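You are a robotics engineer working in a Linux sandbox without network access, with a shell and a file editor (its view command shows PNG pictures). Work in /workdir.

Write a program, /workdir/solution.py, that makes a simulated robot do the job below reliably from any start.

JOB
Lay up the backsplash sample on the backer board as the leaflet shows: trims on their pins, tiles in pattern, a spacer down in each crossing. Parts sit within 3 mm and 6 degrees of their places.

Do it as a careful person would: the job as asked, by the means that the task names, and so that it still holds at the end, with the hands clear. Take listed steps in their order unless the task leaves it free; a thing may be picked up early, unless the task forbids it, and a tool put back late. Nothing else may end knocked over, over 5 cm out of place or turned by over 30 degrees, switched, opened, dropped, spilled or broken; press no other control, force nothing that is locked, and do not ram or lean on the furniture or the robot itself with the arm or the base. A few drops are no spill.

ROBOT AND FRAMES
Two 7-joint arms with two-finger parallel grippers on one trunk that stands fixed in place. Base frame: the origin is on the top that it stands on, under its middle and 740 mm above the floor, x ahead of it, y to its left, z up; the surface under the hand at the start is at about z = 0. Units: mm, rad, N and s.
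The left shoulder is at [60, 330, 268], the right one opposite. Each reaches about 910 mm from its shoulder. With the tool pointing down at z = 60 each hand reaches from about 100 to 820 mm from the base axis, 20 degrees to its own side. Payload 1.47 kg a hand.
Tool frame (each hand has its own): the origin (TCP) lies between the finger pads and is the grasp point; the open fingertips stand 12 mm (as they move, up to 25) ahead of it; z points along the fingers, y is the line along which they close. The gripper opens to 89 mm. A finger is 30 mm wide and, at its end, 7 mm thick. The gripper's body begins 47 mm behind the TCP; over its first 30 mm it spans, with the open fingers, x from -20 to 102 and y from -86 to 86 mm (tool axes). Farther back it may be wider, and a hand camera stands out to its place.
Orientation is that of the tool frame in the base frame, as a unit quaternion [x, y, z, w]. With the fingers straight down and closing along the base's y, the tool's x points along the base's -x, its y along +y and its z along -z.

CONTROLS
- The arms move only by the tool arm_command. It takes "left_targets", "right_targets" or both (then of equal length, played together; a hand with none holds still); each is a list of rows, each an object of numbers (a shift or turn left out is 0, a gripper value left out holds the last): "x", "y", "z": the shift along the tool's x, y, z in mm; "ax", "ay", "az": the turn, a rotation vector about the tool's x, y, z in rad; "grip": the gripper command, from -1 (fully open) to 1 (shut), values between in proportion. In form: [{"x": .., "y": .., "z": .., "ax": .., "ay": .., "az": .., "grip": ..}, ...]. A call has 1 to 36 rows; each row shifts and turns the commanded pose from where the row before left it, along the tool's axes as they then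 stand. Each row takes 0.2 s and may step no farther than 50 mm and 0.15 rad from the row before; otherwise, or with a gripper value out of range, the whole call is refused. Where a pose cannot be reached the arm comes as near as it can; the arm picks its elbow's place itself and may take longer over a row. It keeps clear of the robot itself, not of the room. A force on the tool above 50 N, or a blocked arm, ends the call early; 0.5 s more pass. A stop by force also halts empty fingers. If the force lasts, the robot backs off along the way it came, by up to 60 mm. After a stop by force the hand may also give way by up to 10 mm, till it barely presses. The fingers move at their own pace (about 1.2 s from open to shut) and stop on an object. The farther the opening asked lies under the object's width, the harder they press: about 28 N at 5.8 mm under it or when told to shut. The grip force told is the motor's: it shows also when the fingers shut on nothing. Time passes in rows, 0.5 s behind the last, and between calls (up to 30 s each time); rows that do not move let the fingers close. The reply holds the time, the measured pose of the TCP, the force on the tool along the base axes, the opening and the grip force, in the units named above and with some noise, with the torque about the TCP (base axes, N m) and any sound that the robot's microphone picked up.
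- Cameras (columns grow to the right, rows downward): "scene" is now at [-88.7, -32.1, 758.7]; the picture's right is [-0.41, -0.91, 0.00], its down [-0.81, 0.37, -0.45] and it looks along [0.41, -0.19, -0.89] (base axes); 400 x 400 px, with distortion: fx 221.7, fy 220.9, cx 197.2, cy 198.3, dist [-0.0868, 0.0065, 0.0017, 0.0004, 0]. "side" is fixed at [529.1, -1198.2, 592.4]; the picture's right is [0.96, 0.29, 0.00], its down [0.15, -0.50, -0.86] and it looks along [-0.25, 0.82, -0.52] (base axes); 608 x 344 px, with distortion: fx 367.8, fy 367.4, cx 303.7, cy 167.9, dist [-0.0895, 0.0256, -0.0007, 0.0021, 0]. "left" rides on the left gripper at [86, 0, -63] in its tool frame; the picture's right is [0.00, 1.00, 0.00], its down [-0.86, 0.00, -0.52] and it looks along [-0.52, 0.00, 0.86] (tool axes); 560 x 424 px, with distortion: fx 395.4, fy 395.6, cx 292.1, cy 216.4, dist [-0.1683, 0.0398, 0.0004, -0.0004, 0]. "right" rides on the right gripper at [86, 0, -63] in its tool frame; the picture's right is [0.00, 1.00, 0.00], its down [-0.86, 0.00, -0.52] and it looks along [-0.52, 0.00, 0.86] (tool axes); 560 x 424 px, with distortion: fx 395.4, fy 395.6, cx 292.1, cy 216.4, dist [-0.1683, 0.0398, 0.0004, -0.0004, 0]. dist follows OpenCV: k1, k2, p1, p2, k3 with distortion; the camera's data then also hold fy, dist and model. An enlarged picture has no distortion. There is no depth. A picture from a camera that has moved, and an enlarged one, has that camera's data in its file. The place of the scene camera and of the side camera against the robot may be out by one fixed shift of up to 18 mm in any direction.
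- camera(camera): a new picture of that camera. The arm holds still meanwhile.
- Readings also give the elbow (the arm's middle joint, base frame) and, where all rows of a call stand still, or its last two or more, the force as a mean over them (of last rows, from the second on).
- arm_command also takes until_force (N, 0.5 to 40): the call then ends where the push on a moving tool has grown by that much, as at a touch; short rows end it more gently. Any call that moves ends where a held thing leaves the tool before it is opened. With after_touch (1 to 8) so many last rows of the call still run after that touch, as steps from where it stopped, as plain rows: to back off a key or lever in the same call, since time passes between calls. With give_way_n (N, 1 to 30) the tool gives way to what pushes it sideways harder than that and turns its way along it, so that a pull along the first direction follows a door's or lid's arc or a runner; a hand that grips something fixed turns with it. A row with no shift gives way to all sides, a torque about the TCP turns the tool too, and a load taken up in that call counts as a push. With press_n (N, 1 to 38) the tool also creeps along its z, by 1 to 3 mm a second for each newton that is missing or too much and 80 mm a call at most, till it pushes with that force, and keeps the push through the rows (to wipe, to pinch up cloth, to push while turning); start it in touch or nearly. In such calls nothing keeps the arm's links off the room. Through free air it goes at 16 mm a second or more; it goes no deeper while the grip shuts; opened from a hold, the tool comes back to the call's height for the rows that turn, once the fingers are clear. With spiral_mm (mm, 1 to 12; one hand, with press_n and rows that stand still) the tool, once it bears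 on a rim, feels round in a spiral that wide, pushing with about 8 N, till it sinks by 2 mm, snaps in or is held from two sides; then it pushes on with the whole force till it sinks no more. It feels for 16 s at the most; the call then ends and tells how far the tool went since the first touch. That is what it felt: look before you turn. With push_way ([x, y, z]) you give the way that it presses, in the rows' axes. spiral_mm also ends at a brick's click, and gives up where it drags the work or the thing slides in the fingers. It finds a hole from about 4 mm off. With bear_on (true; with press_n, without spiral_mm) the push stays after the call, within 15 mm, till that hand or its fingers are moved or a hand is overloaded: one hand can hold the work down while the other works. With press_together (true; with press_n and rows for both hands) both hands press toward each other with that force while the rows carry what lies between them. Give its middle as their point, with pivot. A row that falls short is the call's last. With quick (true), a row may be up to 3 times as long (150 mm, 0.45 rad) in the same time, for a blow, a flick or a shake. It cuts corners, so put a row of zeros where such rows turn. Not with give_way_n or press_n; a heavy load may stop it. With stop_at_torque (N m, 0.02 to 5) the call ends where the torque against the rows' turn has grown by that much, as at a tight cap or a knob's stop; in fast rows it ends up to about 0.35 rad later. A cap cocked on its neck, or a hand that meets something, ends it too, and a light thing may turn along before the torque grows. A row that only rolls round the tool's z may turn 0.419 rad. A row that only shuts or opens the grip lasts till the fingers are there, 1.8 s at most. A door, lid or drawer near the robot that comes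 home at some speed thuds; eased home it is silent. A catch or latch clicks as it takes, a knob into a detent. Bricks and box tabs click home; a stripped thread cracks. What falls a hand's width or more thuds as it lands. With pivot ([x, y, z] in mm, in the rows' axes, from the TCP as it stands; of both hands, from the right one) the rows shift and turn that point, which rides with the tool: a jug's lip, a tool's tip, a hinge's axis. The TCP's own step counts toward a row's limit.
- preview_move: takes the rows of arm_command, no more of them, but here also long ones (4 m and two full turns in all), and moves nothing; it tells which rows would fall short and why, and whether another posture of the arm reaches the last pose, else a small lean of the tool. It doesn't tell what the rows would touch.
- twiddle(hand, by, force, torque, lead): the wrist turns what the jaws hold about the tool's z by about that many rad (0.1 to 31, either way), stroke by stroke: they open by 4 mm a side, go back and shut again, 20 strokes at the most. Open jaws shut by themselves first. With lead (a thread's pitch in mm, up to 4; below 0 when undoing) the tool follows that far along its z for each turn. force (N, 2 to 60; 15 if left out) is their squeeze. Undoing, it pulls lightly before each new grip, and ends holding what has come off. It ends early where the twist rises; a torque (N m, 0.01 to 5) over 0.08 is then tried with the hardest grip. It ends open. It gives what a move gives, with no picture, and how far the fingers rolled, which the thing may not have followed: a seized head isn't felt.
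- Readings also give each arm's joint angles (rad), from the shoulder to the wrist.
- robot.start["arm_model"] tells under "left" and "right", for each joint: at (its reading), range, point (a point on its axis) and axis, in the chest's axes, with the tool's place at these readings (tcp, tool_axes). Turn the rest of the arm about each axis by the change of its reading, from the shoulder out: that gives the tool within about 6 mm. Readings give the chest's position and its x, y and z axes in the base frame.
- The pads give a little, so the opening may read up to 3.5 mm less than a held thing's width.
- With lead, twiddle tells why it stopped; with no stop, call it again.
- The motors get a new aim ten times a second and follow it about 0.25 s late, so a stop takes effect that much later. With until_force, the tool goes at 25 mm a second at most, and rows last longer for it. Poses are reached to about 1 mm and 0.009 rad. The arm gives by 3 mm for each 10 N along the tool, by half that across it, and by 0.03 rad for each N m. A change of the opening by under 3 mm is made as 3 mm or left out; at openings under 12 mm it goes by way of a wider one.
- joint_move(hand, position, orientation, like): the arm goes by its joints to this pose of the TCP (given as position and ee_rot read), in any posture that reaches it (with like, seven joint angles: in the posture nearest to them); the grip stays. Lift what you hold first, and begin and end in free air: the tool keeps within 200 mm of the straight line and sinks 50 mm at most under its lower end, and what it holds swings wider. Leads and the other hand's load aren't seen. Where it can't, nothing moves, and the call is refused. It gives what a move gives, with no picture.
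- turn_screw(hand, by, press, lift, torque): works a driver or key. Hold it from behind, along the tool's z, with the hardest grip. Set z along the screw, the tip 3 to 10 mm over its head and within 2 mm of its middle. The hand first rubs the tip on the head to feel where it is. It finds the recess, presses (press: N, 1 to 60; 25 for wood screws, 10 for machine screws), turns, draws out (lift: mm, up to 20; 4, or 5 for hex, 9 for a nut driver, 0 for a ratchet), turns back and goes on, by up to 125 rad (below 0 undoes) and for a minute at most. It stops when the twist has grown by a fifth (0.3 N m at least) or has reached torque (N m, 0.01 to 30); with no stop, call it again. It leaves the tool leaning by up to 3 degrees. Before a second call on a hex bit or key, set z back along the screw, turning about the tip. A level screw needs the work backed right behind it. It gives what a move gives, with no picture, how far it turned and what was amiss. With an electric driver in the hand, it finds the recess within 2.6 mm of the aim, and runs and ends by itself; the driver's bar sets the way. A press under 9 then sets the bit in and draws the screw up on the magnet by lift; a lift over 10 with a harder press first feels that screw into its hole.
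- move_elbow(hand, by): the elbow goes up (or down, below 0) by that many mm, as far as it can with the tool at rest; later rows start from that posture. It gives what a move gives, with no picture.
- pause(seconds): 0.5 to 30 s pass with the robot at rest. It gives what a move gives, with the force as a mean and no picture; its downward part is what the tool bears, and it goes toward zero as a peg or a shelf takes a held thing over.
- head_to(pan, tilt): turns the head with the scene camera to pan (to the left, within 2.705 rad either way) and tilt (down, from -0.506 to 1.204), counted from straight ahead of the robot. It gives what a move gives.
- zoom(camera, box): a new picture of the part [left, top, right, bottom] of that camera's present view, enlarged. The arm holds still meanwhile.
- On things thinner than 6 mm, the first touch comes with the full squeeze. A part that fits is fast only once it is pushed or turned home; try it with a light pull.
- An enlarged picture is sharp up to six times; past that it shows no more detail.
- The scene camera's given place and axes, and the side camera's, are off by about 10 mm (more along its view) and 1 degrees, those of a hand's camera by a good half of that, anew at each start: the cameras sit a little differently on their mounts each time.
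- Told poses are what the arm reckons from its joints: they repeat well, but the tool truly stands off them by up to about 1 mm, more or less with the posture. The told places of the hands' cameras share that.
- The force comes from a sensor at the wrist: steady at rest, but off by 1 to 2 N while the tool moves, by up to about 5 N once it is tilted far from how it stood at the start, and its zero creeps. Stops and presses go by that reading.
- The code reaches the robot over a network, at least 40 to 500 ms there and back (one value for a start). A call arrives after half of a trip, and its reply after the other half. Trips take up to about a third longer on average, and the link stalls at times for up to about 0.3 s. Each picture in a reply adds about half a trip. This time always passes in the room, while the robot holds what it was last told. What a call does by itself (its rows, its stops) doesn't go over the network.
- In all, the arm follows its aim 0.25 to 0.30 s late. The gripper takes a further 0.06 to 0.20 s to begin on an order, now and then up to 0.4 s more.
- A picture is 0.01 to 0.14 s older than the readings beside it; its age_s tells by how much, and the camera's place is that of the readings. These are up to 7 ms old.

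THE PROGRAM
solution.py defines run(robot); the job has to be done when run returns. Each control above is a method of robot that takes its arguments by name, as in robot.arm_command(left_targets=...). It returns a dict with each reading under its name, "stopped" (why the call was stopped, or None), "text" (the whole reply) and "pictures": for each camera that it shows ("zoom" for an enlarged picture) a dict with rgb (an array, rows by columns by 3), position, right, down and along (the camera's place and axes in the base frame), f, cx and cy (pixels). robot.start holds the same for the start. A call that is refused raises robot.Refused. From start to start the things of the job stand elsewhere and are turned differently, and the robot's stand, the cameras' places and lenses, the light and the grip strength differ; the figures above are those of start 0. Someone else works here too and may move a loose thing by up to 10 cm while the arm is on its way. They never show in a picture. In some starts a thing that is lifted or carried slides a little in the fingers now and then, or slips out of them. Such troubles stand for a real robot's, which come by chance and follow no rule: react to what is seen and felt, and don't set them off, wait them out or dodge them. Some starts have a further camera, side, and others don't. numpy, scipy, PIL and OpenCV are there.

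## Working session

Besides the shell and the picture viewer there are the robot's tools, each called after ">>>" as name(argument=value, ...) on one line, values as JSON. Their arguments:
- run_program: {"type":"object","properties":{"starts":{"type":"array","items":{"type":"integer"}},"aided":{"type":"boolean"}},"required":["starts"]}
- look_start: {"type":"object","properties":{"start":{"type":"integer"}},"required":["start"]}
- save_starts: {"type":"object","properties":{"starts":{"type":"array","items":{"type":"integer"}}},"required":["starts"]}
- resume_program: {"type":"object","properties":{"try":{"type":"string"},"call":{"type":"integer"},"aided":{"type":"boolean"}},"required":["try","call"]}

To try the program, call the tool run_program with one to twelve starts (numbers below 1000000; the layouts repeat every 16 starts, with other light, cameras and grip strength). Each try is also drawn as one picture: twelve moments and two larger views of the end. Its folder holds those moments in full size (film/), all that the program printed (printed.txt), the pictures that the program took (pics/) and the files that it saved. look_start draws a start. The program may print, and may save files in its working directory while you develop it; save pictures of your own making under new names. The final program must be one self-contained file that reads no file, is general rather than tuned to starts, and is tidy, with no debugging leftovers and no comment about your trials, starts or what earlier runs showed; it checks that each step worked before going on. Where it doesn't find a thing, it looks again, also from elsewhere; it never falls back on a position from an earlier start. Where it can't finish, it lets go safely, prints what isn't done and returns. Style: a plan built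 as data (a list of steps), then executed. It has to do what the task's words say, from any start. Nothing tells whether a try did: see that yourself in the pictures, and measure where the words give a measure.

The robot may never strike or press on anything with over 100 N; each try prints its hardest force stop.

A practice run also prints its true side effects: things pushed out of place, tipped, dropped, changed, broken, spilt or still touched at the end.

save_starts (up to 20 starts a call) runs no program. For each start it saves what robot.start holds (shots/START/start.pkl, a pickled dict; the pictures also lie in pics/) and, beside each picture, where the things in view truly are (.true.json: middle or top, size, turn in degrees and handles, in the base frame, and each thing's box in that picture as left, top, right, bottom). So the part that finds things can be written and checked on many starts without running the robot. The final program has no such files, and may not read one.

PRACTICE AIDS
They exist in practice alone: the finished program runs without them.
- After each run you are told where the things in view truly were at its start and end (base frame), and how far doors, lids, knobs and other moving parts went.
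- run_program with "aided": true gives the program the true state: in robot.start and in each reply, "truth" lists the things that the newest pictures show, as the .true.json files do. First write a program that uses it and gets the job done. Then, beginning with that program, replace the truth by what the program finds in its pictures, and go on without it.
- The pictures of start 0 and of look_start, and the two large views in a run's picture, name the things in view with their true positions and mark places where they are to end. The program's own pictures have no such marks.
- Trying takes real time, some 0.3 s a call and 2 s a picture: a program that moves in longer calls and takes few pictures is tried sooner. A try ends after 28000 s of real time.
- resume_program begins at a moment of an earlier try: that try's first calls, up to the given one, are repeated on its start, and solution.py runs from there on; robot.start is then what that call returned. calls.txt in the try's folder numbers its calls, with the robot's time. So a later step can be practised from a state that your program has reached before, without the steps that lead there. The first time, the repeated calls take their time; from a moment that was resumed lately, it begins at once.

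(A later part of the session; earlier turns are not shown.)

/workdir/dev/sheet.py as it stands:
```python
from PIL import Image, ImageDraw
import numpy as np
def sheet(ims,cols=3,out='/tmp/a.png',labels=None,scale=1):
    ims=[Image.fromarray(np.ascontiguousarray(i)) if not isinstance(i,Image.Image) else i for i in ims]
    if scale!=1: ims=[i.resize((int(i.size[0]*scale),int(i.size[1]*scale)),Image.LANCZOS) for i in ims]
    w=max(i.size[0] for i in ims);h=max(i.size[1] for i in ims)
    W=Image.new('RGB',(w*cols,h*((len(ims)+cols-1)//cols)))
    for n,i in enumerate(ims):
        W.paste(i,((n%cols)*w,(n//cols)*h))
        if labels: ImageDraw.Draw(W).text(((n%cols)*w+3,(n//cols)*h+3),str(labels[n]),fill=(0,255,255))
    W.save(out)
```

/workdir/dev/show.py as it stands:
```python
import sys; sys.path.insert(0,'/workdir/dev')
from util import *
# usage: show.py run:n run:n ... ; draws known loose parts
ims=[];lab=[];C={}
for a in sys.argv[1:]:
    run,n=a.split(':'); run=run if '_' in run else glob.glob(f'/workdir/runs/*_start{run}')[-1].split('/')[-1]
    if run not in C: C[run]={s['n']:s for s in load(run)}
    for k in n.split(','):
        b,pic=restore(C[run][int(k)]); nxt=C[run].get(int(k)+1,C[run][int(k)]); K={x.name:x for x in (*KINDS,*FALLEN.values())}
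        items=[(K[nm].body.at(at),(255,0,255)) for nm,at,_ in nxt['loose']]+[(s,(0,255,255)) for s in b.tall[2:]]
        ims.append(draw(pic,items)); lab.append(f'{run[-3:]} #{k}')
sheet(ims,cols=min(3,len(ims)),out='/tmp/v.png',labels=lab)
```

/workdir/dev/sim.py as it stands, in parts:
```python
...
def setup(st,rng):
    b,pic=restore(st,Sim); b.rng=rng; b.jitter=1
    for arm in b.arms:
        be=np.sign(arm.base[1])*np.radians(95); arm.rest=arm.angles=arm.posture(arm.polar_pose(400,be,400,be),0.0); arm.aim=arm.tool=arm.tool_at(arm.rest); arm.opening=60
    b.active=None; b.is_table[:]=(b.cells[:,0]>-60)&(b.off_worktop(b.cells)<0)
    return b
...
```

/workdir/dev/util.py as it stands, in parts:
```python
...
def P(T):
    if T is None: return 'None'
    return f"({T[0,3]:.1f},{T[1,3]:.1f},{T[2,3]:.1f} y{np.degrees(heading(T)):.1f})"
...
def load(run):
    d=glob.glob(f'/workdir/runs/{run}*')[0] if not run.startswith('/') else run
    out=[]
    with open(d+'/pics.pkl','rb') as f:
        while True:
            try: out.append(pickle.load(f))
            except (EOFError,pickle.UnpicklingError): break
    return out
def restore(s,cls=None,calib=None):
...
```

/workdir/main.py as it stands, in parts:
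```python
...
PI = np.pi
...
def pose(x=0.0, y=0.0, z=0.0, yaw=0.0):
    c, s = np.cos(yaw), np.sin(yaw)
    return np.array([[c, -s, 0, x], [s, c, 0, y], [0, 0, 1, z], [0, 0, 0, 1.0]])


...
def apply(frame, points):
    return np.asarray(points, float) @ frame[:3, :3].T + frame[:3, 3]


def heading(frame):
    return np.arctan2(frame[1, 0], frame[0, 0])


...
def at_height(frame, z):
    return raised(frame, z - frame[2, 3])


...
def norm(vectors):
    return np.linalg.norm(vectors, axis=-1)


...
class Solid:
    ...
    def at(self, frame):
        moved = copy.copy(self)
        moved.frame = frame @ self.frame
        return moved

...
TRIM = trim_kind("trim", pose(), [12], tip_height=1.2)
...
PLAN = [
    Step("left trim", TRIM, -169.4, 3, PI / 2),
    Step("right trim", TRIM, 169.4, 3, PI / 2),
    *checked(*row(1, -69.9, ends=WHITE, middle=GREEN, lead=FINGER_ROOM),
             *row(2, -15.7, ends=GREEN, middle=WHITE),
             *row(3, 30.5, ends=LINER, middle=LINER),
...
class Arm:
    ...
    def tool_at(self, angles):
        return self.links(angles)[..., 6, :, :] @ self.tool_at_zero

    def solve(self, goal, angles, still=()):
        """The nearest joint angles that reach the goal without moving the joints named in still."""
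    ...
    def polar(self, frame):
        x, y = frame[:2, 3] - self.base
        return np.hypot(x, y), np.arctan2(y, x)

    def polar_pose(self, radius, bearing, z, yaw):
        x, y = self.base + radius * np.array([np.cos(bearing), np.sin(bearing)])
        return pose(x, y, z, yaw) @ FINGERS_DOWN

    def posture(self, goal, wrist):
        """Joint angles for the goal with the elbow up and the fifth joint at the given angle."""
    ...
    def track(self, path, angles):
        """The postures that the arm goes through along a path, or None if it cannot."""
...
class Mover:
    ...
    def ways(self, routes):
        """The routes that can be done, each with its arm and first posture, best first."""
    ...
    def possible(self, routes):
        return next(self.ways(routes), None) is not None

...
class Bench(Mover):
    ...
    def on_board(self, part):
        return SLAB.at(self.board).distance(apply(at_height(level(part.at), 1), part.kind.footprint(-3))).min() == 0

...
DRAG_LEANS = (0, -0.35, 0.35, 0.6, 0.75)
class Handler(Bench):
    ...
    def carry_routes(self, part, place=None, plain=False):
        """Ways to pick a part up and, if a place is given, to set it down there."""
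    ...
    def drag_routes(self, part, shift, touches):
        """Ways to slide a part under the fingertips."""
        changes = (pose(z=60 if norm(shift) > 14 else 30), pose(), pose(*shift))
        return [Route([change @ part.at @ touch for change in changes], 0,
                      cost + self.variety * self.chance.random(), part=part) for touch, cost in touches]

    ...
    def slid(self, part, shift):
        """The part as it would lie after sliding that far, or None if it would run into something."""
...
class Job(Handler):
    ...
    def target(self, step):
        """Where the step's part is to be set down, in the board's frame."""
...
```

```bash
cd /workdir && W=230 dev/L 036_start309 100 330 | grep -av "fit_board" | cut -c1-230 | head -110
```

```text
[ 102.4 c47] enter 250 routes -> right cost -10.6 (440.6,-319.4,315.0 y-30.0)
[ 102.4 c48] picture #18 right
[ 102.4 c48] note #18 green:4 white:5 blue :3 trim:1 space:6 [cpu 1.26]
[ 115.9 c53] enter 244 routes -> left cost -11.9 (690.6,243.1,315.0 y-150.0)
[ 115.9 c54] picture #19 left
[ 115.9 c54] note #19 green:4 white:5 blue :3 trim:1 space:6
[ 126.9 c57] enter 241 routes -> left cost -10.6 (65.6,-131.9,315.0 y60.0)
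[ 126.9 c58] picture #20 left
[ 126.9 c58] note #20 green:4 white:5 blue :3 trim:1 space:6
[ 137.8 c62] enter 240 routes -> left cost -10.3 (-59.4,555.6,315.0 y120.0)
[ 137.8 c63] picture #21 left
[ 137.8 c63] note #21 green:4 white:5 blue :3 trim:1 space:6
[ 145.5 c66] enter 245 routes -> right cost -12.0 (692.7,-444.4,315.0 y-120.0)
[ 145.5 c67] picture #22 right
[ 145.5 c67] note #22 green:4 white:5 blue :3 trim:1 space:6
[ 150.1 c68] enter 239 routes -> right cost -10.4 (192.7,-569.4,315.0 y-90.0)
[ 150.1 c69] picture #23 right
[ 150.1 c69] note #23 green:4 white:5 blue :3 trim:1 space:6
[ 160.4 c73] enter 239 routes -> right cost -10.0 (67.7,118.1,315.0 y-30.0)
[ 160.4 c74] picture #24 right
[ 160.4 c74] note #24 green:4 white:5 blue :3 trim:2 space:6
[ 160.4 c74] survey 
 green tile (818.0,-91.1,0.0 y44.8) from 465
 green tile (687.0,-71.1,0.0 y14.8) from 405
 green tile (680.3,-160.3,0.0 y2.8) from 423
 white tile (413.6,207.4,0.0 y32.6) from 397
 blue liner (166.0,133.3,0.0 y-0.3) from 387
 blue liner (114.5,-2.6,0.0 y5.8) from 413
 spacer (196.6,-59.7,0.0 y80.6) from 392
 spacer (309.0,-171.9,0.0 y33.2) from 284
 spacer (445.2,-163.0,0.0 y7.0) from 328
 spacer (500.9,-175.3,0.0 y18.5) from 427
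 spacer (588.6,-169.1,0.0 y90.7) from 437
 green tile (732.1,-273.4,0.0 y11.4) from 459
 white tile (683.3,36.7,0.0 y92.5) from 325
 blue liner (93.5,-82.0,0.0 y163.9) from 386
 trim (38.7,-216.1,0.0 y26.4) from 424
 spacer (210.7,-164.2,0.0 y12.7) from 414
 white tile (790.6,83.3,0.0 y170.2) from 437
 white tile (743.4,232.8,0.0 y151.0) from 409
 white tile (901.0,-226.6,0.0 y100.8) from 541
 trim (-3.5,172.6,0.0 y56.1) from 419 [cpu 20.08]
[ 160.4 c74] enter 48 routes -> NONE
[ 160.4 c74] move_aside -> False
[ 180.6 c83] enter 98 routes -> left cost 3.3 (38.1,-216.9,101.5 y56.4 tilt0.0,20.1) (38.1,-216.9,41.5 y56.4 tilt0.0,20.1) (52.5,-174.3,41.5 y56.4 tilt0.0,20.1) [cpu 1.10]
[ 180.6 c84] picture #25 left
[ 180.6 c84] note wanted (38.9,-216.1,0.0 y26.4) #25 green:4 white:5 blue :3 trim:2 space:6
[ 182.4 c86] enter 98 routes -> left cost 3.3 (38.4,-216.9,101.5 y56.4 tilt0.0,20.1) (38.4,-216.9,41.5 y56.4 tilt0.0,20.1) (52.7,-174.2,41.5 y56.4 tilt0.0,20.1)
[ 182.4 c86] drag trim [-15.29 -42.32] (38.4,-216.9,41.5 y56.4 tilt0.0,20.1)
[ 185.4 c88] feel_down by 12.0 short 6.3
[ 190.8 c91] picture #26 left
[ 190.8 c91] note wanted (52.8,-175.2,0.0 y27.1) #26 green:4 white:5 blue :3 trim:2 space:6
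[ 190.8 c91] drag_clear -> True [cpu 2.37]
[ 194.0 c93] enter 48 routes -> left cost 2.8 (57.3,-172.9,100.0 y27.1) (57.3,-172.9,26.8 y27.1) (57.3,-172.9,71.8 y27.1) (590.6,-1.8,71.8 y91.3) (590.6,-1.8,53.8 y91.3) (590.6,-1.8,38.8 y91.3)
[ 194.0 c94] picture #27 left
[ 194.0 c94] measure ODD #27 trim (52.0,-174.4,-0.4 y27.0 tilt5.4,-0.2)
[ 194.0 c94] note wanted (52.0,-174.4,-0.4 y27.0 tilt5.4,-0.2) #27 green:4 white:5 blue :3 trim:2 space:6
[ 196.1 c96] enter 24 routes -> left cost 2.8 (56.5,-172.1,99.6 y27.0) (57.7,-174.6,28.7 y27.0 tilt5.4,-0.2) (56.5,-172.1,74.3 y27.0) (590.6,-1.8,74.3 y91.3) (590.6,-1.8,56.3 y91.3) (590.6,-1.8,41.3 y91.3)
[ 197.5 c98] picture #28 left
[ 197.5 c98] note wanted (52.6,-175.0,0.0 y27.0) #28 green:4 white:5 blue :3 trim:2 space:6
[ 200.8 c99] feel_down by 28.0 short 0.1
[ 202.9 c100] pick_up trim (52.6,-175.0,-0.4 y27.0 tilt5.4,-0.2) hold (5.0,0.0,29.5 y0.0) w 16.3
[ 211.2 c103] picture #29 left
[ 211.2 c103] in_hand #29 hold (5.0,-0.4,29.7 y-0.0) 93/95 pin28
[ 212.7 c105] picture #30 left
[ 212.7 c105] in_hand #30 hold (5.0,-0.5,29.8 y-0.0) 95/95 pin29
[ 212.7 c105] line_up goal (590.9,-3.2,42.0 y91.2) from (590.9,-3.0,55.4 y91.0)
[ 217.3 c108] feel_down by 15.0 short 2.6
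[ 219.8 c111] picture #31 left
[ 219.8 c111] gauge #31 trim (-169.6,3.3,12.0 y90.0) 183/188 pin57
[ 219.8 c111] finish ----- left trim
[ 219.8 c111] lay ===== left trim: (-169.6,3.3,12.0 y90.0) misfit 0.34 [cpu 3.37]
[ 219.8 c111] enter 24 routes -> NONE
[ 219.8 c111] move_aside -> False
[ 237.0 c118] enter 101 routes -> left cost 3.3 (-2.6,173.0,101.5 y26.1 tilt-0.0,-20.1) (-2.6,173.0,41.5 y26.1 tilt-0.0,-20.1) (-61.0,134.3,41.5 y26.1 tilt-0.0,-20.1)
[ 237.0 c119] picture #32 left
[ 237.0 c119] note wanted (-2.9,171.9,0.0 y56.0) #32 green:4 white:5 blue :3 trim:1 space:6
[ 238.8 c121] enter 101 routes -> left cost 3.3 (-2.0,172.3,101.5 y26.0 tilt-0.0,-20.1) (-2.0,172.3,41.5 y26.0 tilt-0.0,-20.1) (-60.4,133.6,41.5 y26.0 tilt-0.0,-20.1)
[ 238.8 c121] drag trim [59.18 37.39] (-2.0,172.3,41.5 y26.0 tilt-0.0,-20.1)
[ 241.8 c123] feel_down by 12.0 short 6.2
[ 247.5 c126] picture #33 left
[ 247.5 c126] note wanted (-61.5,131.9,0.0 y55.8) #33 green:4 white:5 blue :3 trim:1 space:6
[ 247.5 c126] drag_clear -> True [cpu 2.55]
[ 247.5 c126] enter 24 routes -> NONE
[ 247.5 c126] enter 24 routes -> NONE
[ 247.5 c126] enter 24 routes -> NONE
[ 247.5 c126] enter 24 routes -> NONE
[ 247.5 c126] enter 24 routes -> NONE [cpu 1.11]
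[ 247.5 c126] enter 24 routes -> NONE
[ 247.5 c126] enter 24 routes -> NONE
[ 247.5 c126] enter 24 routes -> NONE [cpu 1.08]
[ 247.5 c126] enter 24 routes -> NONE [cpu 1.00]
[ 247.5 c126] enter 24 routes -> NONE
[ 247.5 c126] enter 24 routes -> NONE
[ 247.5 c126] enter 24 routes -> NONE [cpu 1.08]
[ 247.5 c126] enter 24 routes -> NONE [cpu 1.09]
[ 247.5 c126] enter 24 routes -> NONE
[ 247.5 c126] enter 24 routes -> NONE
[ 247.5 c126] move_aside -> False [cpu 14.01]
[ 274.9 c129] enter 87 routes -> left cost 0.0 (-61.5,131.9,99.6 y55.8) (-61.5,131.9,39.6 y55.8) (-32.1,125.8,39.6 y55.8)
[ 274.9 c130] picture #34 left
[ 274.9 c130] note wanted (-62.5,132.6,0.0 y55.3) #34 green:4 white:5 blue :3 trim:1 space:6
[ 277.1 c132] enter 87 routes -> left cost 0.0 (-62.5,132.6,99.6 y55.3) (-62.5,132.6,39.6 y55.3) (-33.1,126.5,39.6 y55.3)
[ 277.1 c132] drag trim [-29.24 6.73] (-62.5,132.6,39.6 y55.3)
[ 280.4 c134] feel_down by 12.0 short 4.6
[ 284.5 c137] picture #35 left
[ 284.5 c137] SETBACK the trim is not where it was
[ 288.0 c138] enter 212 routes -> left cost -12.0 (-56.1,190.4,200.0 y90.0)
[ 288.0 c139] picture #36 left
[ 288.0 c139] note #36 green:4 white:5 blue :3 trim:1 space:6
```

```bash
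cd /workdir && V=1 W=330 dev/L 036_start315 713 770 | grep -av "fit_board" | cut -c1-330 | head -50; grep -a "c45[0-9]\]\|c46[01]\]" runs/036_start315/log.txt | grep -a " q " | sed -e 's/.* q \(\[[^]]*\]\).*/\1/'; grep -a "^45[4-9]\|^ *45[4-9]" runs/036_start315/calls.txt | cut -c1-300
```

```text
[ 713.7 c441] . arm_c r 2 (370.6,-170.7,77.8 y-87.1) w 14.3 F [-0.4, -0.1, -0.2] 
[ 713.7 c441] enter 3 routes -> right cost 0.0 (371.5,-170.3,78.0 y-87.4)
[ 713.7 c442] picture #102 right
[ 713.7 c442] gauge #102 white tile (-108.7,76.8,12.0 y0.6) 74/74 pin19
[ 713.7 c442] finish ----- left white tile of row 4
[ 713.7 c442] lay ===== left white tile of row 4: (-108.7,76.8,12.0 y0.6) misfit 0.61
[ 716.4 c443] . arm_c r 1 (370.9,-170.4,99.9 y-87.0) w 14.3 F [-0.1, -0.1, -0.3] 
[ 718.3 c444] . arm_c r 1 (371.0,-170.3,99.9 y-87.4) w 61.9 F [-0.2, 0.0, -0.1] 
[ 721.1 c445] . joint r 0 (398.4,-216.7,134.5 y-89.5 tilt-8.8,-20.1) w 61.9 F [-0.4, 0.7, -0.8] dq 0.07 
[ 723.3 c446] . joint r 0 (371.3,-170.4,375.2 y-87.6) w 61.9 F [-0.3, -0.1, 0.1] dq 0.03 
[ 727.7 c447] . joint r 0 (610.4,40.2,99.5 y86.6) w 61.9 F [-0.2, 0.1, -0.2] dq 0.02 
[ 727.7 c448] enter 32 routes -> right cost 5.2 (610.5,40.5,100.0 y86.6) (610.5,40.5,24.1 y86.6) (610.5,40.5,69.1 y86.6) (392.9,-401.9,69.1 y-87.4) (392.9,-401.9,51.1 y-87.4) (392.9,-401.9,36.1 y-87.4) [cpu 1.45]
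[ 727.7 c449] picture #103 right
[ 727.7 c449] note wanted (610.0,40.0,0.0 y86.6) #103 green:1 white:1 blue :0 trim:0 space:6
[ 730.7 c450] . arm_c r 1 (610.4,39.5,99.8 y86.6) w 61.9 F [-0.1, 0.1, -0.1] 
[ 730.7 c451] enter 32 routes -> right cost 5.2 (610.0,40.0,100.0 y86.6) (610.0,40.0,24.1 y86.6) (610.0,40.0,69.1 y86.6) (392.9,-401.9,69.1 y-87.4) (392.9,-401.9,51.1 y-87.4) (392.9,-401.9,36.1 y-87.4)
[ 732.4 c452] . arm_c r 2 (610.7,40.1,51.9 y86.5) w 61.9 F [0.0, 0.0, 0.1] 
[ 732.4 c453] picture #104 right
[ 732.4 c453] note wanted (610.0,39.5,0.0 y86.5) #104 green:1 white:1 blue :0 trim:0 space:6
[ 735.9 c454] . arm_c r 10 (610.2,39.7,24.4 y86.6) w 61.9 F [-0.2, 0.0, 0.2] {'until_force': 5} 
[ 735.9 c454] feel_down by 28.0 short 0.3
[ 738.0 c455] . arm_c r 1 (610.3,39.8,24.8 y86.5) w 50.0 F [-0.1, -0.1, 0.2] 
[ 738.0 c455] pick_up white tile (610.0,39.5,0.0 y86.5) hold (0.0,0.0,24.8 y-0.0) w 50.0
[ 742.8 c456] . arm_c r 34 (348.3,-278.3,76.4 y5.2 tilt0.0,3.4) w 50.0 F [0.7, 2.6, -4.3] STOP stopped in row 21 (right hand): the force on the tool passed its limit at 72 N (the readings are from after the stop); the commanded pose is now the measured one 
[ 742.8 c456] SETBACK the right hand did not get where it was sent
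[ 747.4 c457] . arm_c r 18 (616.0,39.6,81.4 y85.9 tilt-2.1,-0.2) w 50.0 F [-0.3, 0.1, -1.3] 
[ 751.9 c458] . arm_c r 18 (618.0,39.9,34.3 y85.9 tilt-2.2,-0.3) w 50.0 F [-0.2, 0.1, -1.0] {'until_force': 3} 
[ 751.9 c458] feel_down by 48.3 short 13.5
[ 753.2 c459] . arm_c r 1 (618.0,40.0,34.0 y85.9 tilt-2.2,-0.3) w 54.4 F [-0.3, 0.0, -0.1] 
[ 754.5 c460] . arm_c r 1 (617.7,39.4,58.6 y85.9 tilt-2.2,-0.3) w 54.4 F [0.0, 0.3, 0.4] 
[ 756.3 c461] . pause r 0 (617.3,39.4,58.1 y85.9 tilt-2.2,-0.3) w 54.4 F [0.0, 0.2, 0.0] 
[ 756.3 c461] SETBACK the right hand did not get where it was sent
[ 758.2 c462] . arm_c r 1 (616.9,39.8,98.5 y85.9 tilt-2.2,-0.3) w 54.4 F [0.2, 0.0, 0.0] 
[ 760.8 c463] . arm_c r 1 (617.8,39.5,100.7 y85.9 tilt-2.2,-0.3) w 88.4 F [-0.3, 0.0, -0.2] 
[ 762.8 c464] . joint r 0 (501.5,-37.0,370.5 y85.9) w 88.4 F [0.3, -0.2, -0.5] dq 0.07 
[ 765.5 c465] . joint r 0 (320.2,-295.3,169.4 y0.1) w 88.4 F [-0.2, 0.2, -0.3] dq 0.01 
[ 765.5 c465] enter 248 routes -> right cost -12.0 (320.9,-294.9,170.0 y0.0)
[ 765.5 c466] picture #105 right
[ 765.5 c466] SETBACK the board is not where it was
[ 769.7 c467] . joint r 0 (192.0,-30.3,350.1 y-179.9) w 88.4 F [-0.1, 0.2, -0.3] dq 0.01 
[ 769.7 c467] enter 250 routes -> right cost -12.0 (191.7,-30.0,350.0 y180.0)
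[ 769.7 c468] picture #106 right
[ 769.7 c468] spot_board #106 (237.5,-322.2,0.0 y-96.4) 0.48
[0.58, 0.8, 0.02, 1.24, -0.01, 1.1, -0.91]
[0.58, 0.87, 0.02, 1.27, -0.02, 1.01, -0.91]
[0.58, 0.91, 0.02, 1.28, -0.02, 0.96, -0.91]
[0.58, 0.91, 0.02, 1.28, -0.02, 0.96, -0.91]
[0.41, -0.28, -0.26, 2.8, -0.1, 0.67, 0.16]
[0.57, 0.82, 0.03, 1.28, -0.05, 1.01, -0.88]
[0.6, 0.89, -0.01, 1.29, -0.02, 0.93, -0.9]
[0.6, 0.89, -0.01, 1.29, -0.02, 0.92, -0.9]
[0.59, 0.85, -0.0, 1.3, -0.02, 0.96, -0.9]
[0.59, 0.85, -0.0, 1.3, -0.02, 0.96, -0.9]
454 735.9 s arm_command
455 738.0 s arm_command
456 742.8 s arm_command
457 747.4 s arm_command
458 751.9 s arm_command
459 753.2 s arm_command
```

```bash
cd /workdir && export OMP_NUM_THREADS=1 && grep -a "c456\]" runs/036_start315/log.txt | head -2 | cut -c1-500; cat > /tmp/a.py <<'E'
import sys; sys.path.insert(0,'/workdir/dev')
from util import *
S={s['n']:s for s in load('036_start315')}
b,pic=restore(S[104])
arm=pic.arm
print(arm.limits)
q=np.array([0.41, -0.28, -0.26, 2.8, -0.1, 0.67, 0.16]); print(arm.tool_at(q))
part=min(b.loose,key=lambda p:norm(p.at[:2,3]-(610,40)))
step=[s for s in PLAN if s.name=='right white tile of row 4'][0]
routes=b.carry_routes(part,b.board@b.target(step))
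arm.aim=arm.tool=at_height(arm.tool,100); arm.angles=arm.solve(arm.tool,arm.angles)
print(P(b.leaflet))
for r,a in itertools.islice(b.ways(routes),1):
    print([P(s) for s in r.stops],a)
    q=arm.angles
    for leg in r.legs:
        Q=arm.track(leg,q); q=Q[-1]
        for T,qq in zip(leg,Q): print(P(T),'r %.0f'%arm.polar(T)[0],qq)
        print()
E
python3 /tmp/a.py
```

```text
[ 742.8 c456]    . arm_c r 34 (348.3,-278.3,76.4 y5.2 tilt0.0,3.4) w 50.0 F [0.7, 2.6, -4.3] q [0.41, -0.28, -0.26, 2.8, -0.1, 0.67, 0.16]  STOP stopped in row 21 (right hand): the force on the tool passed its limit at 72 N (the readings are from after the stop); the commanded pose is now the measured one 
[ 742.8 c456] SETBACK the right hand did not get where it was sent
[[-3.05  3.05]
 [-2.02  2.06]
 [-3.05  3.05]
 [-0.05  3.16]
 [-3.05  3.05]
 [-1.66  3.11]
 [-3.05  3.05]]
[[   1.      0.08   -0.06  350.11]
 [   0.08   -1.      0.   -278.98]
 [  -0.06   -0.     -1.     77.98]
 [   0.      0.      0.      1.  ]]
(509.0,-290.6,0.0 y-89.9)
```

```bash
cd /workdir && export OMP_NUM_THREADS=1 && cat > /tmp/a.py <<'E'
import sys; sys.path.insert(0,'/workdir/dev')
from util import *
S={s['n']:s for s in load('036_start315')}
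b,pic=restore(S[104])
arm=pic.arm
for a in b.arms:
    bearing=np.sign(a.base[1])*np.radians(95); a.rest=a.posture(a.polar_pose(400,bearing,400,bearing),0)
part=min(b.loose,key=lambda p:norm(p.at[:2,3]-(610,40)))
step=[s for s in PLAN if s.name=='right white tile of row 4'][0]
routes=b.carry_routes(part,b.board@b.target(step))
arm.aim=arm.tool=at_height(arm.tool,100); arm.angles=arm.solve(arm.tool,arm.angles)
print(P(b.leaflet),arm.base)
for r,a in itertools.islice(b.ways(routes),1):
    print([P(s) for s in r.stops],a)
    q=arm.angles
    for leg in r.legs:
        Q=arm.track(leg,q); q=Q[-1]
        for T,qq in zip(leg,Q): print(P(T),'r %.0f'%arm.polar(T)[0],qq)
        print()
E
python3 /tmp/a.py
```

```text
(509.0,-290.6,0.0 y-89.9) [  59.9 -329.9]
['(610.0,40.0,100.0 y86.6)', '(610.0,40.0,24.1 y86.6)', '(610.0,40.0,69.1 y86.6)', '(392.9,-401.9,69.1 y-87.4)', '(392.9,-401.9,51.1 y-87.4)', '(392.9,-401.9,36.1 y-87.4)'] None
(610.0,40.0,100.0 y86.6) r 663 [ 0.58  0.8   0.02  1.25 -0.02  1.1  -0.91]

(610.0,40.0,74.7 y86.6) r 663 [ 0.58  0.83  0.02  1.27 -0.02  1.04 -0.91]
(610.0,40.0,49.4 y86.6) r 663 [ 0.58  0.87  0.02  1.28 -0.02  1.   -0.91]
(610.0,40.0,24.1 y86.6) r 663 [ 0.58  0.91  0.02  1.28 -0.02  0.95 -0.91]

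(610.0,40.0,46.6 y86.6) r 663 [ 0.58  0.87  0.02  1.28 -0.02  0.99 -0.91]
(610.0,40.0,69.1 y86.6) r 663 [ 0.58  0.84  0.02  1.27 -0.02  1.03 -0.91]

(574.9,14.5,69.1 y80.9) r 620 [ 0.59  0.68  0.    1.55 -0.    0.92 -0.82]
(543.5,-11.5,69.1 y75.3) r 579 [ 0.6   0.55 -0.02  1.76  0.01  0.83 -0.74]
(515.3,-37.5,69.1 y69.7) r 541 [ 0.61  0.44 -0.04  1.94  0.02  0.76 -0.66]
(490.0,-63.1,69.1 y64.1) r 506 [ 0.61  0.35 -0.06  2.09  0.03  0.71 -0.59]
(467.2,-88.1,69.1 y58.5) r 474 [ 0.62  0.26 -0.08  2.22  0.03  0.66 -0.51]
(446.6,-112.0,69.1 y52.9) r 444 [ 0.62  0.18 -0.11  2.33  0.03  0.63 -0.43]
(427.9,-134.9,69.1 y47.3) r 416 [ 0.62  0.1  -0.13  2.44  0.02  0.6  -0.36]
(410.9,-156.5,69.1 y41.7) r 391 [ 0.61  0.03 -0.15  2.53  0.01  0.58 -0.28]
(395.6,-176.9,69.1 y36.1) r 369 [ 0.6  -0.03 -0.17  2.6  -0.01  0.57 -0.19]
(381.7,-195.9,69.1 y30.4) r 349 [ 0.58 -0.1  -0.19  2.67 -0.03  0.56 -0.11]
(369.3,-213.5,69.1 y24.8) r 331 [ 0.55 -0.15 -0.2   2.74 -0.06  0.56 -0.03]
(358.3,-229.9,69.1 y19.2) r 315 [ 0.51 -0.21 -0.21  2.79 -0.08  0.56  0.05]
(348.7,-245.0,69.1 y13.6) r 301 [ 0.48 -0.26 -0.21  2.83 -0.1   0.56  0.12]
(340.4,-259.0,69.1 y8.0) r 289 [ 0.44 -0.3  -0.21  2.87 -0.12  0.57  0.19]
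(333.4,-271.9,69.1 y2.4) r 280 [ 0.39 -0.34 -0.21  2.9  -0.13  0.58  0.26]
(327.8,-283.9,69.1 y-3.2) r 272 [ 0.35 -0.37 -0.21  2.93 -0.14  0.58  0.33]
(323.5,-295.1,69.1 y-8.8) r 266 [ 0.31 -0.4  -0.21  2.95 -0.15  0.59  0.39]
(320.5,-305.6,69.1 y-14.5) r 262 [ 0.27 -0.42 -0.21  2.96 -0.15  0.6   0.45]
(318.7,-315.5,69.1 y-20.1) r 259 [ 0.23 -0.43 -0.21  2.97 -0.16  0.6   0.51]
(318.3,-325.0,69.1 y-25.7) r 258 [ 0.19 -0.43 -0.21  2.97 -0.16  0.6   0.57]
(319.1,-334.0,69.1 y-31.3) r 259 [ 0.15 -0.43 -0.21  2.97 -0.15  0.6   0.64]
(321.2,-342.7,69.1 y-36.9) r 262 [ 0.12 -0.42 -0.21  2.96 -0.15  0.6   0.7 ]
(324.5,-351.1,69.1 y-42.5) r 265 [ 0.09 -0.4  -0.21  2.95 -0.14  0.59  0.76]
(328.9,-359.2,69.1 y-48.1) r 271 [ 0.06 -0.38 -0.2   2.93 -0.14  0.58  0.83]
(334.6,-367.0,69.1 y-53.7) r 277 [ 0.04 -0.35 -0.2   2.91 -0.13  0.58  0.89]
(341.4,-374.4,69.1 y-59.4) r 285 [ 0.02 -0.32 -0.2   2.89 -0.11  0.57  0.96]
(349.3,-381.4,69.1 y-65.0) r 294 [-0.   -0.28 -0.19  2.86 -0.1   0.57  1.03]
(358.4,-387.9,69.1 y-70.6) r 304 [-0.02 -0.25 -0.19  2.82 -0.09  0.56  1.1 ]
(368.7,-393.6,69.1 y-76.2) r 315 [-0.03 -0.21 -0.19  2.79 -0.07  0.56  1.18]
(380.2,-398.4,69.1 y-81.8) r 328 [-0.04 -0.16 -0.18  2.75 -0.05  0.56  1.26]
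(392.9,-401.9,69.1 y-87.4) r 341 [-0.05 -0.12 -0.17  2.7  -0.04  0.56  1.34]

(392.9,-401.9,51.1 y-87.4) r 341 [-0.04 -0.06 -0.17  2.71 -0.02  0.49  1.33]

(392.9,-401.9,36.1 y-87.4) r 341 [-0.04 -0.01 -0.18  2.71 -0.    0.43  1.31]
```

```bash
cd /workdir && export OMP_NUM_THREADS=1 && ls runs/036_start315 runs/036_start315/film; cat runs/036_start315/printed.txt | tail -3; python3 dev/show.py 036_start315:102,103,105,106,107,108
```

```text
runs/036_start315:
calls.txt
film
film.png
log.txt
pics
pics.pkl
printed.txt
solution.py

runs/036_start315/film:
00_0s.png
01_78s.png
02_150s.png
03_304s.png
04_600s.png
05_830s.png
06_1151s.png
07_1424s.png
08_1945s.png
09_2660s.png
10_2953s.png
11_3407s.png
The sample is laid up.
3406.7 617 cpu 268 setbacks 24
```

View /tmp/v.png

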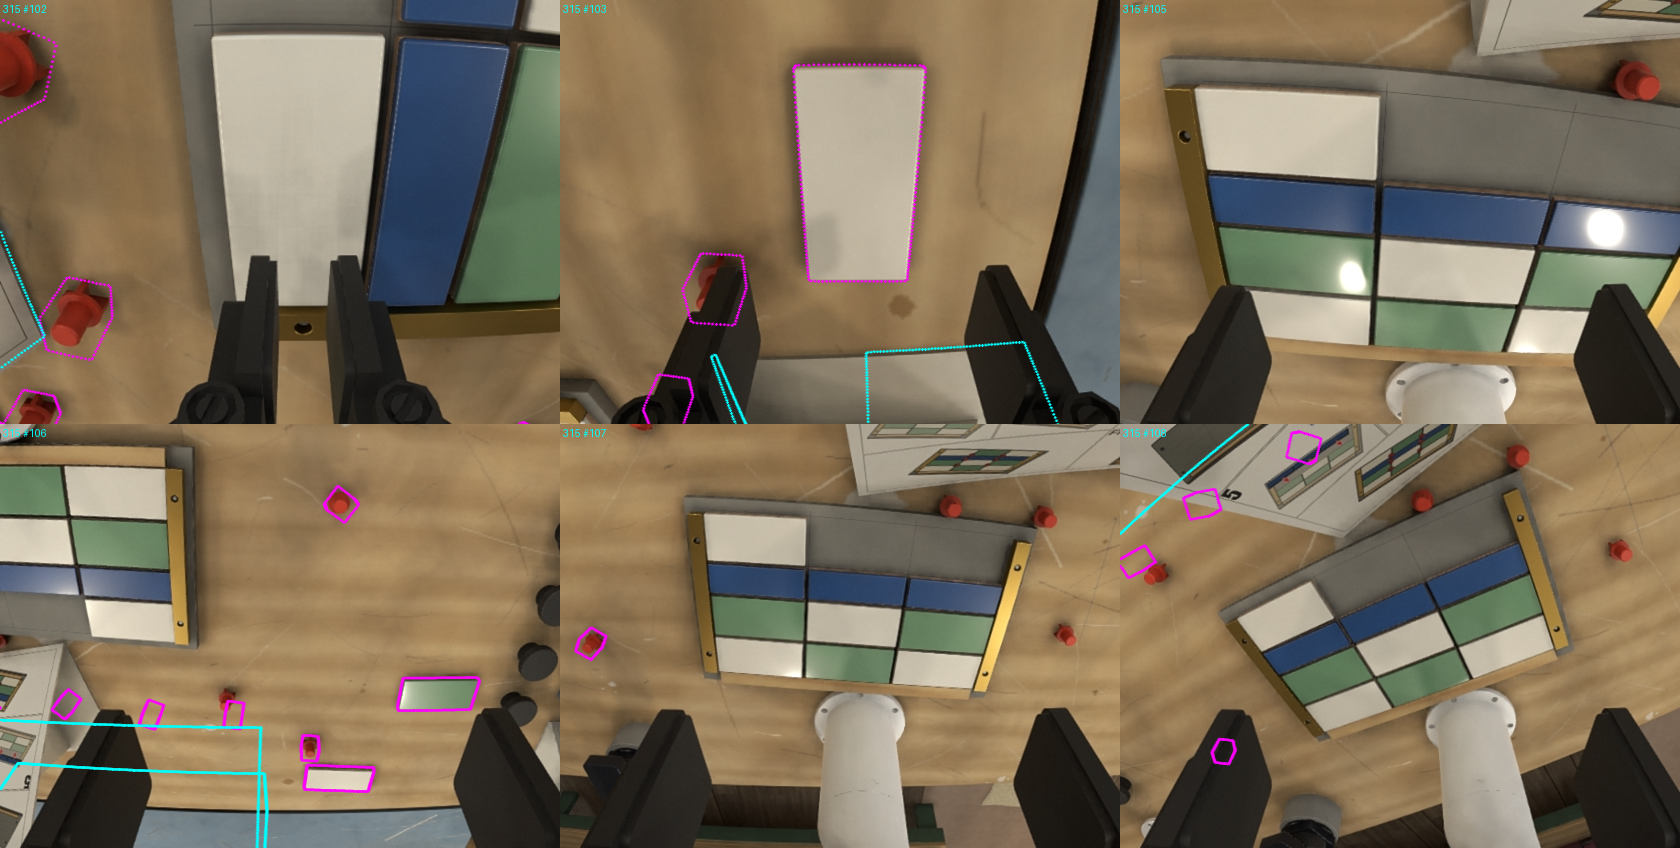

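```bash
cd /workdir && cat dev/sim.py; ls runs | grep "start213\|start101\|start5$"
```

```text
"""Kinematic dry runs of fetch with perfect perception. usage: sim.py seed count [V]"""
import sys,os; sys.path.insert(0,'/workdir/dev')
from util import *
LOG=[]
def fake_swing(self,angles,goal):
    self.angles=np.array(angles); self.aim=self.tool=goal; return True
def fake_follow(self,stops,step=42.0,opening=None,**k):
    path=[self.aim]
    for s in stops: path+=between(path[-1],s,30,0.14)
    q=self.track(path[1:],self.angles)
    if opening is not None: self.opening=opening
    if q is None: LOG.append('follow-fail '+P(stops[-1])); return False
    self.angles=q[-1]; self.aim=self.tool=stops[-1]; return True
def fake_go(self,*stops,**k):
    if not fake_follow(self,stops,**k): raise Setback('go')
Arm.go=fake_go; Arm.swing=fake_swing; Arm.follow=fake_follow; Arm.reaches=lambda s,l:True; Arm.picture=lambda s:None
def so(s,o): s.opening=o
Arm.set_opening=so
def fd(s,by,force,slowly=3):
    s.follow([raised(s.aim,-min(by,{12:7}.get(by,by)))]); return 0
Arm.feel_down=fd
class Sim(Job):
    def note(s,pic,wanted=None):
        if wanted is not None:
            j=s.rng.normal(size=3)*(0.7,0.7,0.005)*s.jitter; wanted.at=pose(j[0],j[1])@wanted.at@pose(yaw=j[2])
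    def pick_up(s,route):
        route.arm.go(route.stops[GRASP]); route.arm.opening=route.part.kind.width; s.loose.remove(route.part); s.held=route
        LOG.append(f"pick {route.arm.side[0]}{'F' if abs(route.arm.angles[4])>1.2 else ''} {P(route.stops[GRASP])}")
    def put_down(s,part,tool):
        s.held.arm.go(tool); s.let_go(part); LOG.append(f'down {P(part.at)}')
    def recover(s,step): s.empty_hand()
_d=Handler.drag
def drag(route):
    _d(route); LOG.append(f"drag {route.arm.side[0]} lean {np.degrees(tilt(route.stops[1])):.0f} to {P(route.part.at)}")
Handler.drag=staticmethod(drag)
_t=Mover.travel
def travel(s,arm,q,goal):
    r=_t(s,arm,q,goal)
    if not r: LOG.append(f'travel-fail {P(arm.aim)}->{P(goal)}')
    return r
Mover.travel=travel
def states():
    f='/tmp/states.pkl'
    if not os.path.exists(f):
        out={}
        for d in sorted(glob.glob('/workdir/runs/*/pics.pkl')):
            run=d.split('/')[-2]; S=[s for s in load(run) if not s['laid']]
            S=[s for s in S if len(s['loose'])==20]
            if S: out[int(run.split('start')[1])%16]=S[-1]
        pickle.dump(out,open(f,'wb'))
    return pickle.load(open(f,'rb'))
def setup(st,rng):
    b,pic=restore(st,Sim); b.rng=rng; b.jitter=1
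    for arm in b.arms:
        be=np.sign(arm.base[1])*np.radians(95); arm.rest=arm.angles=arm.posture(arm.polar_pose(400,be,400,be),0.0); arm.aim=arm.tool=arm.tool_at(arm.rest); arm.opening=60
    b.active=None; b.is_table[:]=(b.cells[:,0]>-60)&(b.off_worktop(b.cells)<0)
    return b
def hard(b,at):
    rs=[a.polar(at)[0] for a in b.arms]
    return min(rs)<215 or min(rs)>700 or HEAD_POST[0].distance(at[:3,3])<120 or b.screens()[-1].distance(at[:3,3])<70
def case(seed):
    rng=np.random.default_rng(seed); ST=states(); lay=list(ST)[rng.integers(len(ST))]; b=setup(ST[lay],rng)
    for _ in range(500):
        part=b.loose[rng.integers(20)]; a=rng.uniform(0,2*PI); d=rng.uniform(0,100)
        at=pose(d*np.cos(a),d*np.sin(a))@part.at@pose(yaw=rng.uniform(-.6,.6))
        if seed>=10000: at=pose(rng.uniform(-20,200),rng.uniform(-520,520),0,rng.uniform(0,2*PI))
        pts=apply(at,part.kind.footprint(4,1))
        if (hard(b,at) or rng.random()<0.02) and pts[:,0].min()>-75 and min(s.distance(pts).min() for s in b.low_things(part)+[*HEAD_POST,b.screens()[-1]])>0 and min(norm(pts[:,:2]-x.base).min() for x in b.arms)>66: break
    part.at=at; b.add_to_worktop(apply(at,part.kind.footprint(0)))
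    steps=[s for s in PLAN if s.kind is part.kind]; step=steps[-1]
    for s in PLAN[:PLAN.index(step)]:
        b.loose.remove([p for p in b.loose if p.kind is s.kind and p is not part][0]); b.laid[s]=s.place
    return lay,b,part,step
def attempt(seed):
    lay,b,part,step=case(seed); LOG.clear(); t=time.process_time(); head=f"{seed} L{lay} {part.kind.name} {P(part.at)} r{min(a.polar(part.at)[0] for a in b.arms):.0f}"; ok=False
    for k in range(4):
        b.variety=k//2*2.0
        try: b.fetch(step.kind,b.board@b.target(step)); ok=True; break
        except Setback as e:
            LOG.append('SETBACK '+str(e)); b.empty_hand()
            if not any(p.kind is step.kind for p in b.loose): b.loose.append(part)
    if ok: b.held=None; ok=b.park(b.active) or LOG.append('NOPARK')
    return ok,head,time.process_time()-t
if __name__=='__main__':
    seeds=range(int(sys.argv[1]),int(sys.argv[2])) if len(sys.argv)==3 and ',' not in sys.argv[1] else [int(x) for x in sys.argv[1].split(',') if x]
    bad=[]; T=[]
    for seed in seeds:
        ok,head,t=attempt(seed); T.append(t)
        if not ok: bad.append(seed)
        if not ok or t>8 or os.environ.get('V') or any('SETB' in l or 'fail' in l for l in LOG): print('ok ' if ok else 'BAD',head,f'{t:.0f}s',' | '.join(LOG)[:int(os.environ.get('W',260))],flush=True)
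    print('bad',len(bad),'of',len(T),','.join(map(str,bad)),'mean cpu %.1f'%np.mean(T))
008_start101
017_start213
020_start213
022_start213
```

```bash
cd /workdir && for r in $(ls runs | grep "start213\|start101"); do echo $r; grep -a "=====\|SETBACK\|move_aside\|drag " runs/$r/log.txt | cut -c1-150 | head -16; done
```

```text
008_start101
017_start213
[  96.4 c50] move_aside -> False [cpu 0.04]
[ 108.2 c57] drag trim [-30.21 -33.35] (37.5,-215.0,41.5 y71.2 tilt-0.0,20.1)
[ 138.1 c79] lay ===== left trim: (-168.7,2.8,12.0 y90.0) misfit 0.74 [cpu 1.46]
[ 138.1 c79] move_aside -> False [cpu 0.05]
[ 152.3 c89] drag trim [-43.96   9.61] (-3.4,175.9,41.5 y-113.1 tilt-0.0,20.1)
[ 158.1 c94] move_aside -> False [cpu 0.02]
[ 165.7 c103] drag trim [-45.    -0.56] (28.5,163.3,41.5 y-65.8 tilt0.0,20.1)
[ 196.7 c126] lay ===== right trim: (169.5,3.4,12.0 y89.9) misfit 0.42 [cpu 5.98]
[ 234.3 c160] lay ===== left white tile of row 1: (-108.7,-70.1,12.0 y-0.1) misfit 0.55 [cpu 1.87]
[ 247.8 c172] SETBACK the left hand did not get where it was sent
[ 286.9 c208] lay ===== right white tile of row 1: (108.7,-69.3,12.0 y0.1) misfit 0.81 [cpu 0.59]
[ 329.1 c242] lay ===== middle green tile of row 1: (0.1,-69.7,12.0 y0.3) misfit 0.27 [cpu 0.86]
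[ 362.5 c273] lay ===== left green tile of row 2: (-108.9,-15.3,12.0 y0.4) misfit 0.79 [cpu 0.84]
[ 400.6 c307] drag green tile [-0.11  1.14] (312.7,8.7,48.6 y0.6)
[ 405.4 c313] lay ===== right green tile of row 2: (108.3,-16.7,12.0 y-0.2) misfit 1.04 [cpu 1.20]
[ 447.8 c348] lay ===== middle white tile of row 2: (0.4,-15.4,12.0 y-0.0) misfit 0.49 [cpu 0.69]
020_start213
[  99.1 c52] move_aside -> False [cpu 0.06]
[ 111.3 c59] drag trim [-30.16 -33.4 ] (36.9,-214.9,41.5 y56.2 tilt-0.0,20.1)
[ 141.2 c83] lay ===== left trim: (-169.3,2.4,12.0 y90.2) misfit 0.59 [cpu 2.30]
[ 141.2 c83] move_aside -> False [cpu 0.06]
[ 157.4 c94] drag trim [-68.92 -12.28] (-3.6,173.7,39.6 y145.9)
[ 210.4 c125] lay ===== right trim: (169.5,2.8,12.0 y89.9) misfit 0.26 [cpu 7.33]
[ 248.0 c160] lay ===== left white tile of row 1: (-108.8,-70.2,12.0 y0.1) misfit 0.71 [cpu 0.60]
[ 292.0 c198] lay ===== right white tile of row 1: (108.6,-69.9,12.0 y0.2) misfit 0.44 [cpu 1.03]
[ 333.8 c235] lay ===== middle green tile of row 1: (0.3,-70.4,12.0 y0.2) misfit 0.57 [cpu 1.02]
[ 369.7 c271] drag green tile [-0.29  1.07] (529.0,12.1,48.6 y-178.5)
[ 374.9 c277] lay ===== left green tile of row 2: (-108.0,-16.7,12.0 y0.7) misfit 0.97 [cpu 0.78]
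[ 414.6 c313] drag green tile [-0.5   1.46] (312.4,9.4,48.6 y0.2)
[ 420.5 c321] drag green tile [-0.39  1.36] (312.5,9.3,48.6 y0.6)
[ 425.2 c327] lay ===== right green tile of row 2: (108.5,-16.0,12.0 y0.0) misfit 0.44 [cpu 0.99]
[ 472.9 c367] lay ===== middle white tile of row 2: (0.8,-15.2,12.0 y0.3) misfit 0.93 [cpu 1.12]
[ 487.0 c379] SETBACK the left hand did not get where it was sent
022_start213
[ 127.9 c64] move_aside -> False [cpu 0.06]
[ 148.5 c75] drag trim [-30.05 -33.49] (36.3,-215.6,41.5 y41.3 tilt-0.0,20.1)
[ 183.5 c104] lay ===== left trim: (-169.3,3.1,12.0 y89.6) misfit 0.38 [cpu 2.94]
[ 183.5 c104] move_aside -> False [cpu 0.07]
[ 201.1 c114] drag trim [-68.91 -12.31] (-3.6,173.6,39.6 y145.8)
[ 254.6 c145] lay ===== right trim: (169.6,2.7,12.0 y89.9) misfit 0.32 [cpu 7.57]
[ 289.4 c176] lay ===== left white tile of row 1: (-109.2,-69.9,12.0 y0.0) misfit 0.96 [cpu 0.54]
[ 335.5 c214] lay ===== right white tile of row 1: (108.1,-69.4,12.0 y0.0) misfit 0.54 [cpu 1.22]
[ 364.1 c233] SETBACK the green tile slipped out
[ 372.9 c240] move_aside -> False [cpu 0.01]
[ 379.5 c245] drag green tile [31.88 31.76] (484.8,28.5,54.8 y90.4 tilt-0.3,0.7)
[ 385.6 c250] SETBACK the green tile is not where it was
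[ 421.3 c285] lay ===== middle green tile of row 1: (-0.5,-69.4,12.0 y-0.0) misfit 0.70 [cpu 0.62]
[ 452.5 c318] lay ===== left green tile of row 2: (-108.8,-16.3,12.0 y-0.3) misfit 0.81 [cpu 0.68]
[ 460.7 c327] SETBACK the green tile has moved
[ 470.8 c337] SETBACK the green tile is not where it was
```

```bash
cd /workdir && export OMP_NUM_THREADS=1 && cat > /tmp/a.py <<'E'
import sys; sys.path.insert(0,'/workdir/dev')
from sim import *
S={s['n']:s for s in load('036_start309')}
b=setup(S[31],np.random.default_rng(0))
b.loose=[p for p in b.loose if not b.on_board(p)]
part=[p for p in b.loose if p.kind is TRIM][0]; print(P(part.at),P(b.board),P(b.leaflet))
place=b.board@PLAN[1].place
end=83
touches = [touch for touch in b.touches(part, {0, -end, end}, DRAG_LEANS) if b.possible(b.drag_routes(part, (0, 0), [touch]))]
print(len(touches))
for length in (30,45,70,100,150):
  for k in range(16):
    shift=apply(pose(yaw=heading(part.at) + k * PI / 8), (length, 0, 0))[:2]
    full=b.slid(part,shift); short=full and b.slid(part,0.75*shift)
    if not short: continue
    f=lambda q,pl=None:b.possible([replace(r,part=part) for r in b.carry_routes(q,pl,plain=True)])
    print(length,shift.round(),'pick .75',f(short),'full',f(full),'carry .75',f(short,place),'full',f(full,place),'drag',b.possible(b.drag_routes(part,shift,touches)))
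E
python3 /tmp/a.py; python3 dev/show.py 036_start309:24,32,33
```

```text
(-3.5,172.6,0.0 y56.1) (421.3,-7.6,0.0 y-178.7) (410.3,-223.7,0.1 y-179.6)
101
30 [-29.  -6.] pick .75 False full False carry .75 False full False drag True
30 [-25. -17.] pick .75 False full False carry .75 False full False drag True
30 [-17. -25.] pick .75 False full False carry .75 False full False drag True
30 [ -6. -29.] pick .75 False full False carry .75 False full False drag True
30 [  6. -29.] pick .75 False full False carry .75 False full False drag True
30 [ 17. -25.] pick .75 False full False carry .75 False full False drag True
30 [ 25. -17.] pick .75 False full False carry .75 False full False drag True
30 [29. -6.] pick .75 False full False carry .75 False full False drag True
45 [-37. -25.] pick .75 False full False carry .75 False full False drag True
45 [-25. -37.] pick .75 False full False carry .75 False full False drag True
45 [ 25. -37.] pick .75 False full False carry .75 False full False drag True
45 [ 37. -25.] pick .75 False full False carry .75 False full False drag True
70 [-58. -39.] pick .75 True full False carry .75 False full False drag True
70 [ 58. -39.] pick .75 False full True carry .75 False full True drag True
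```

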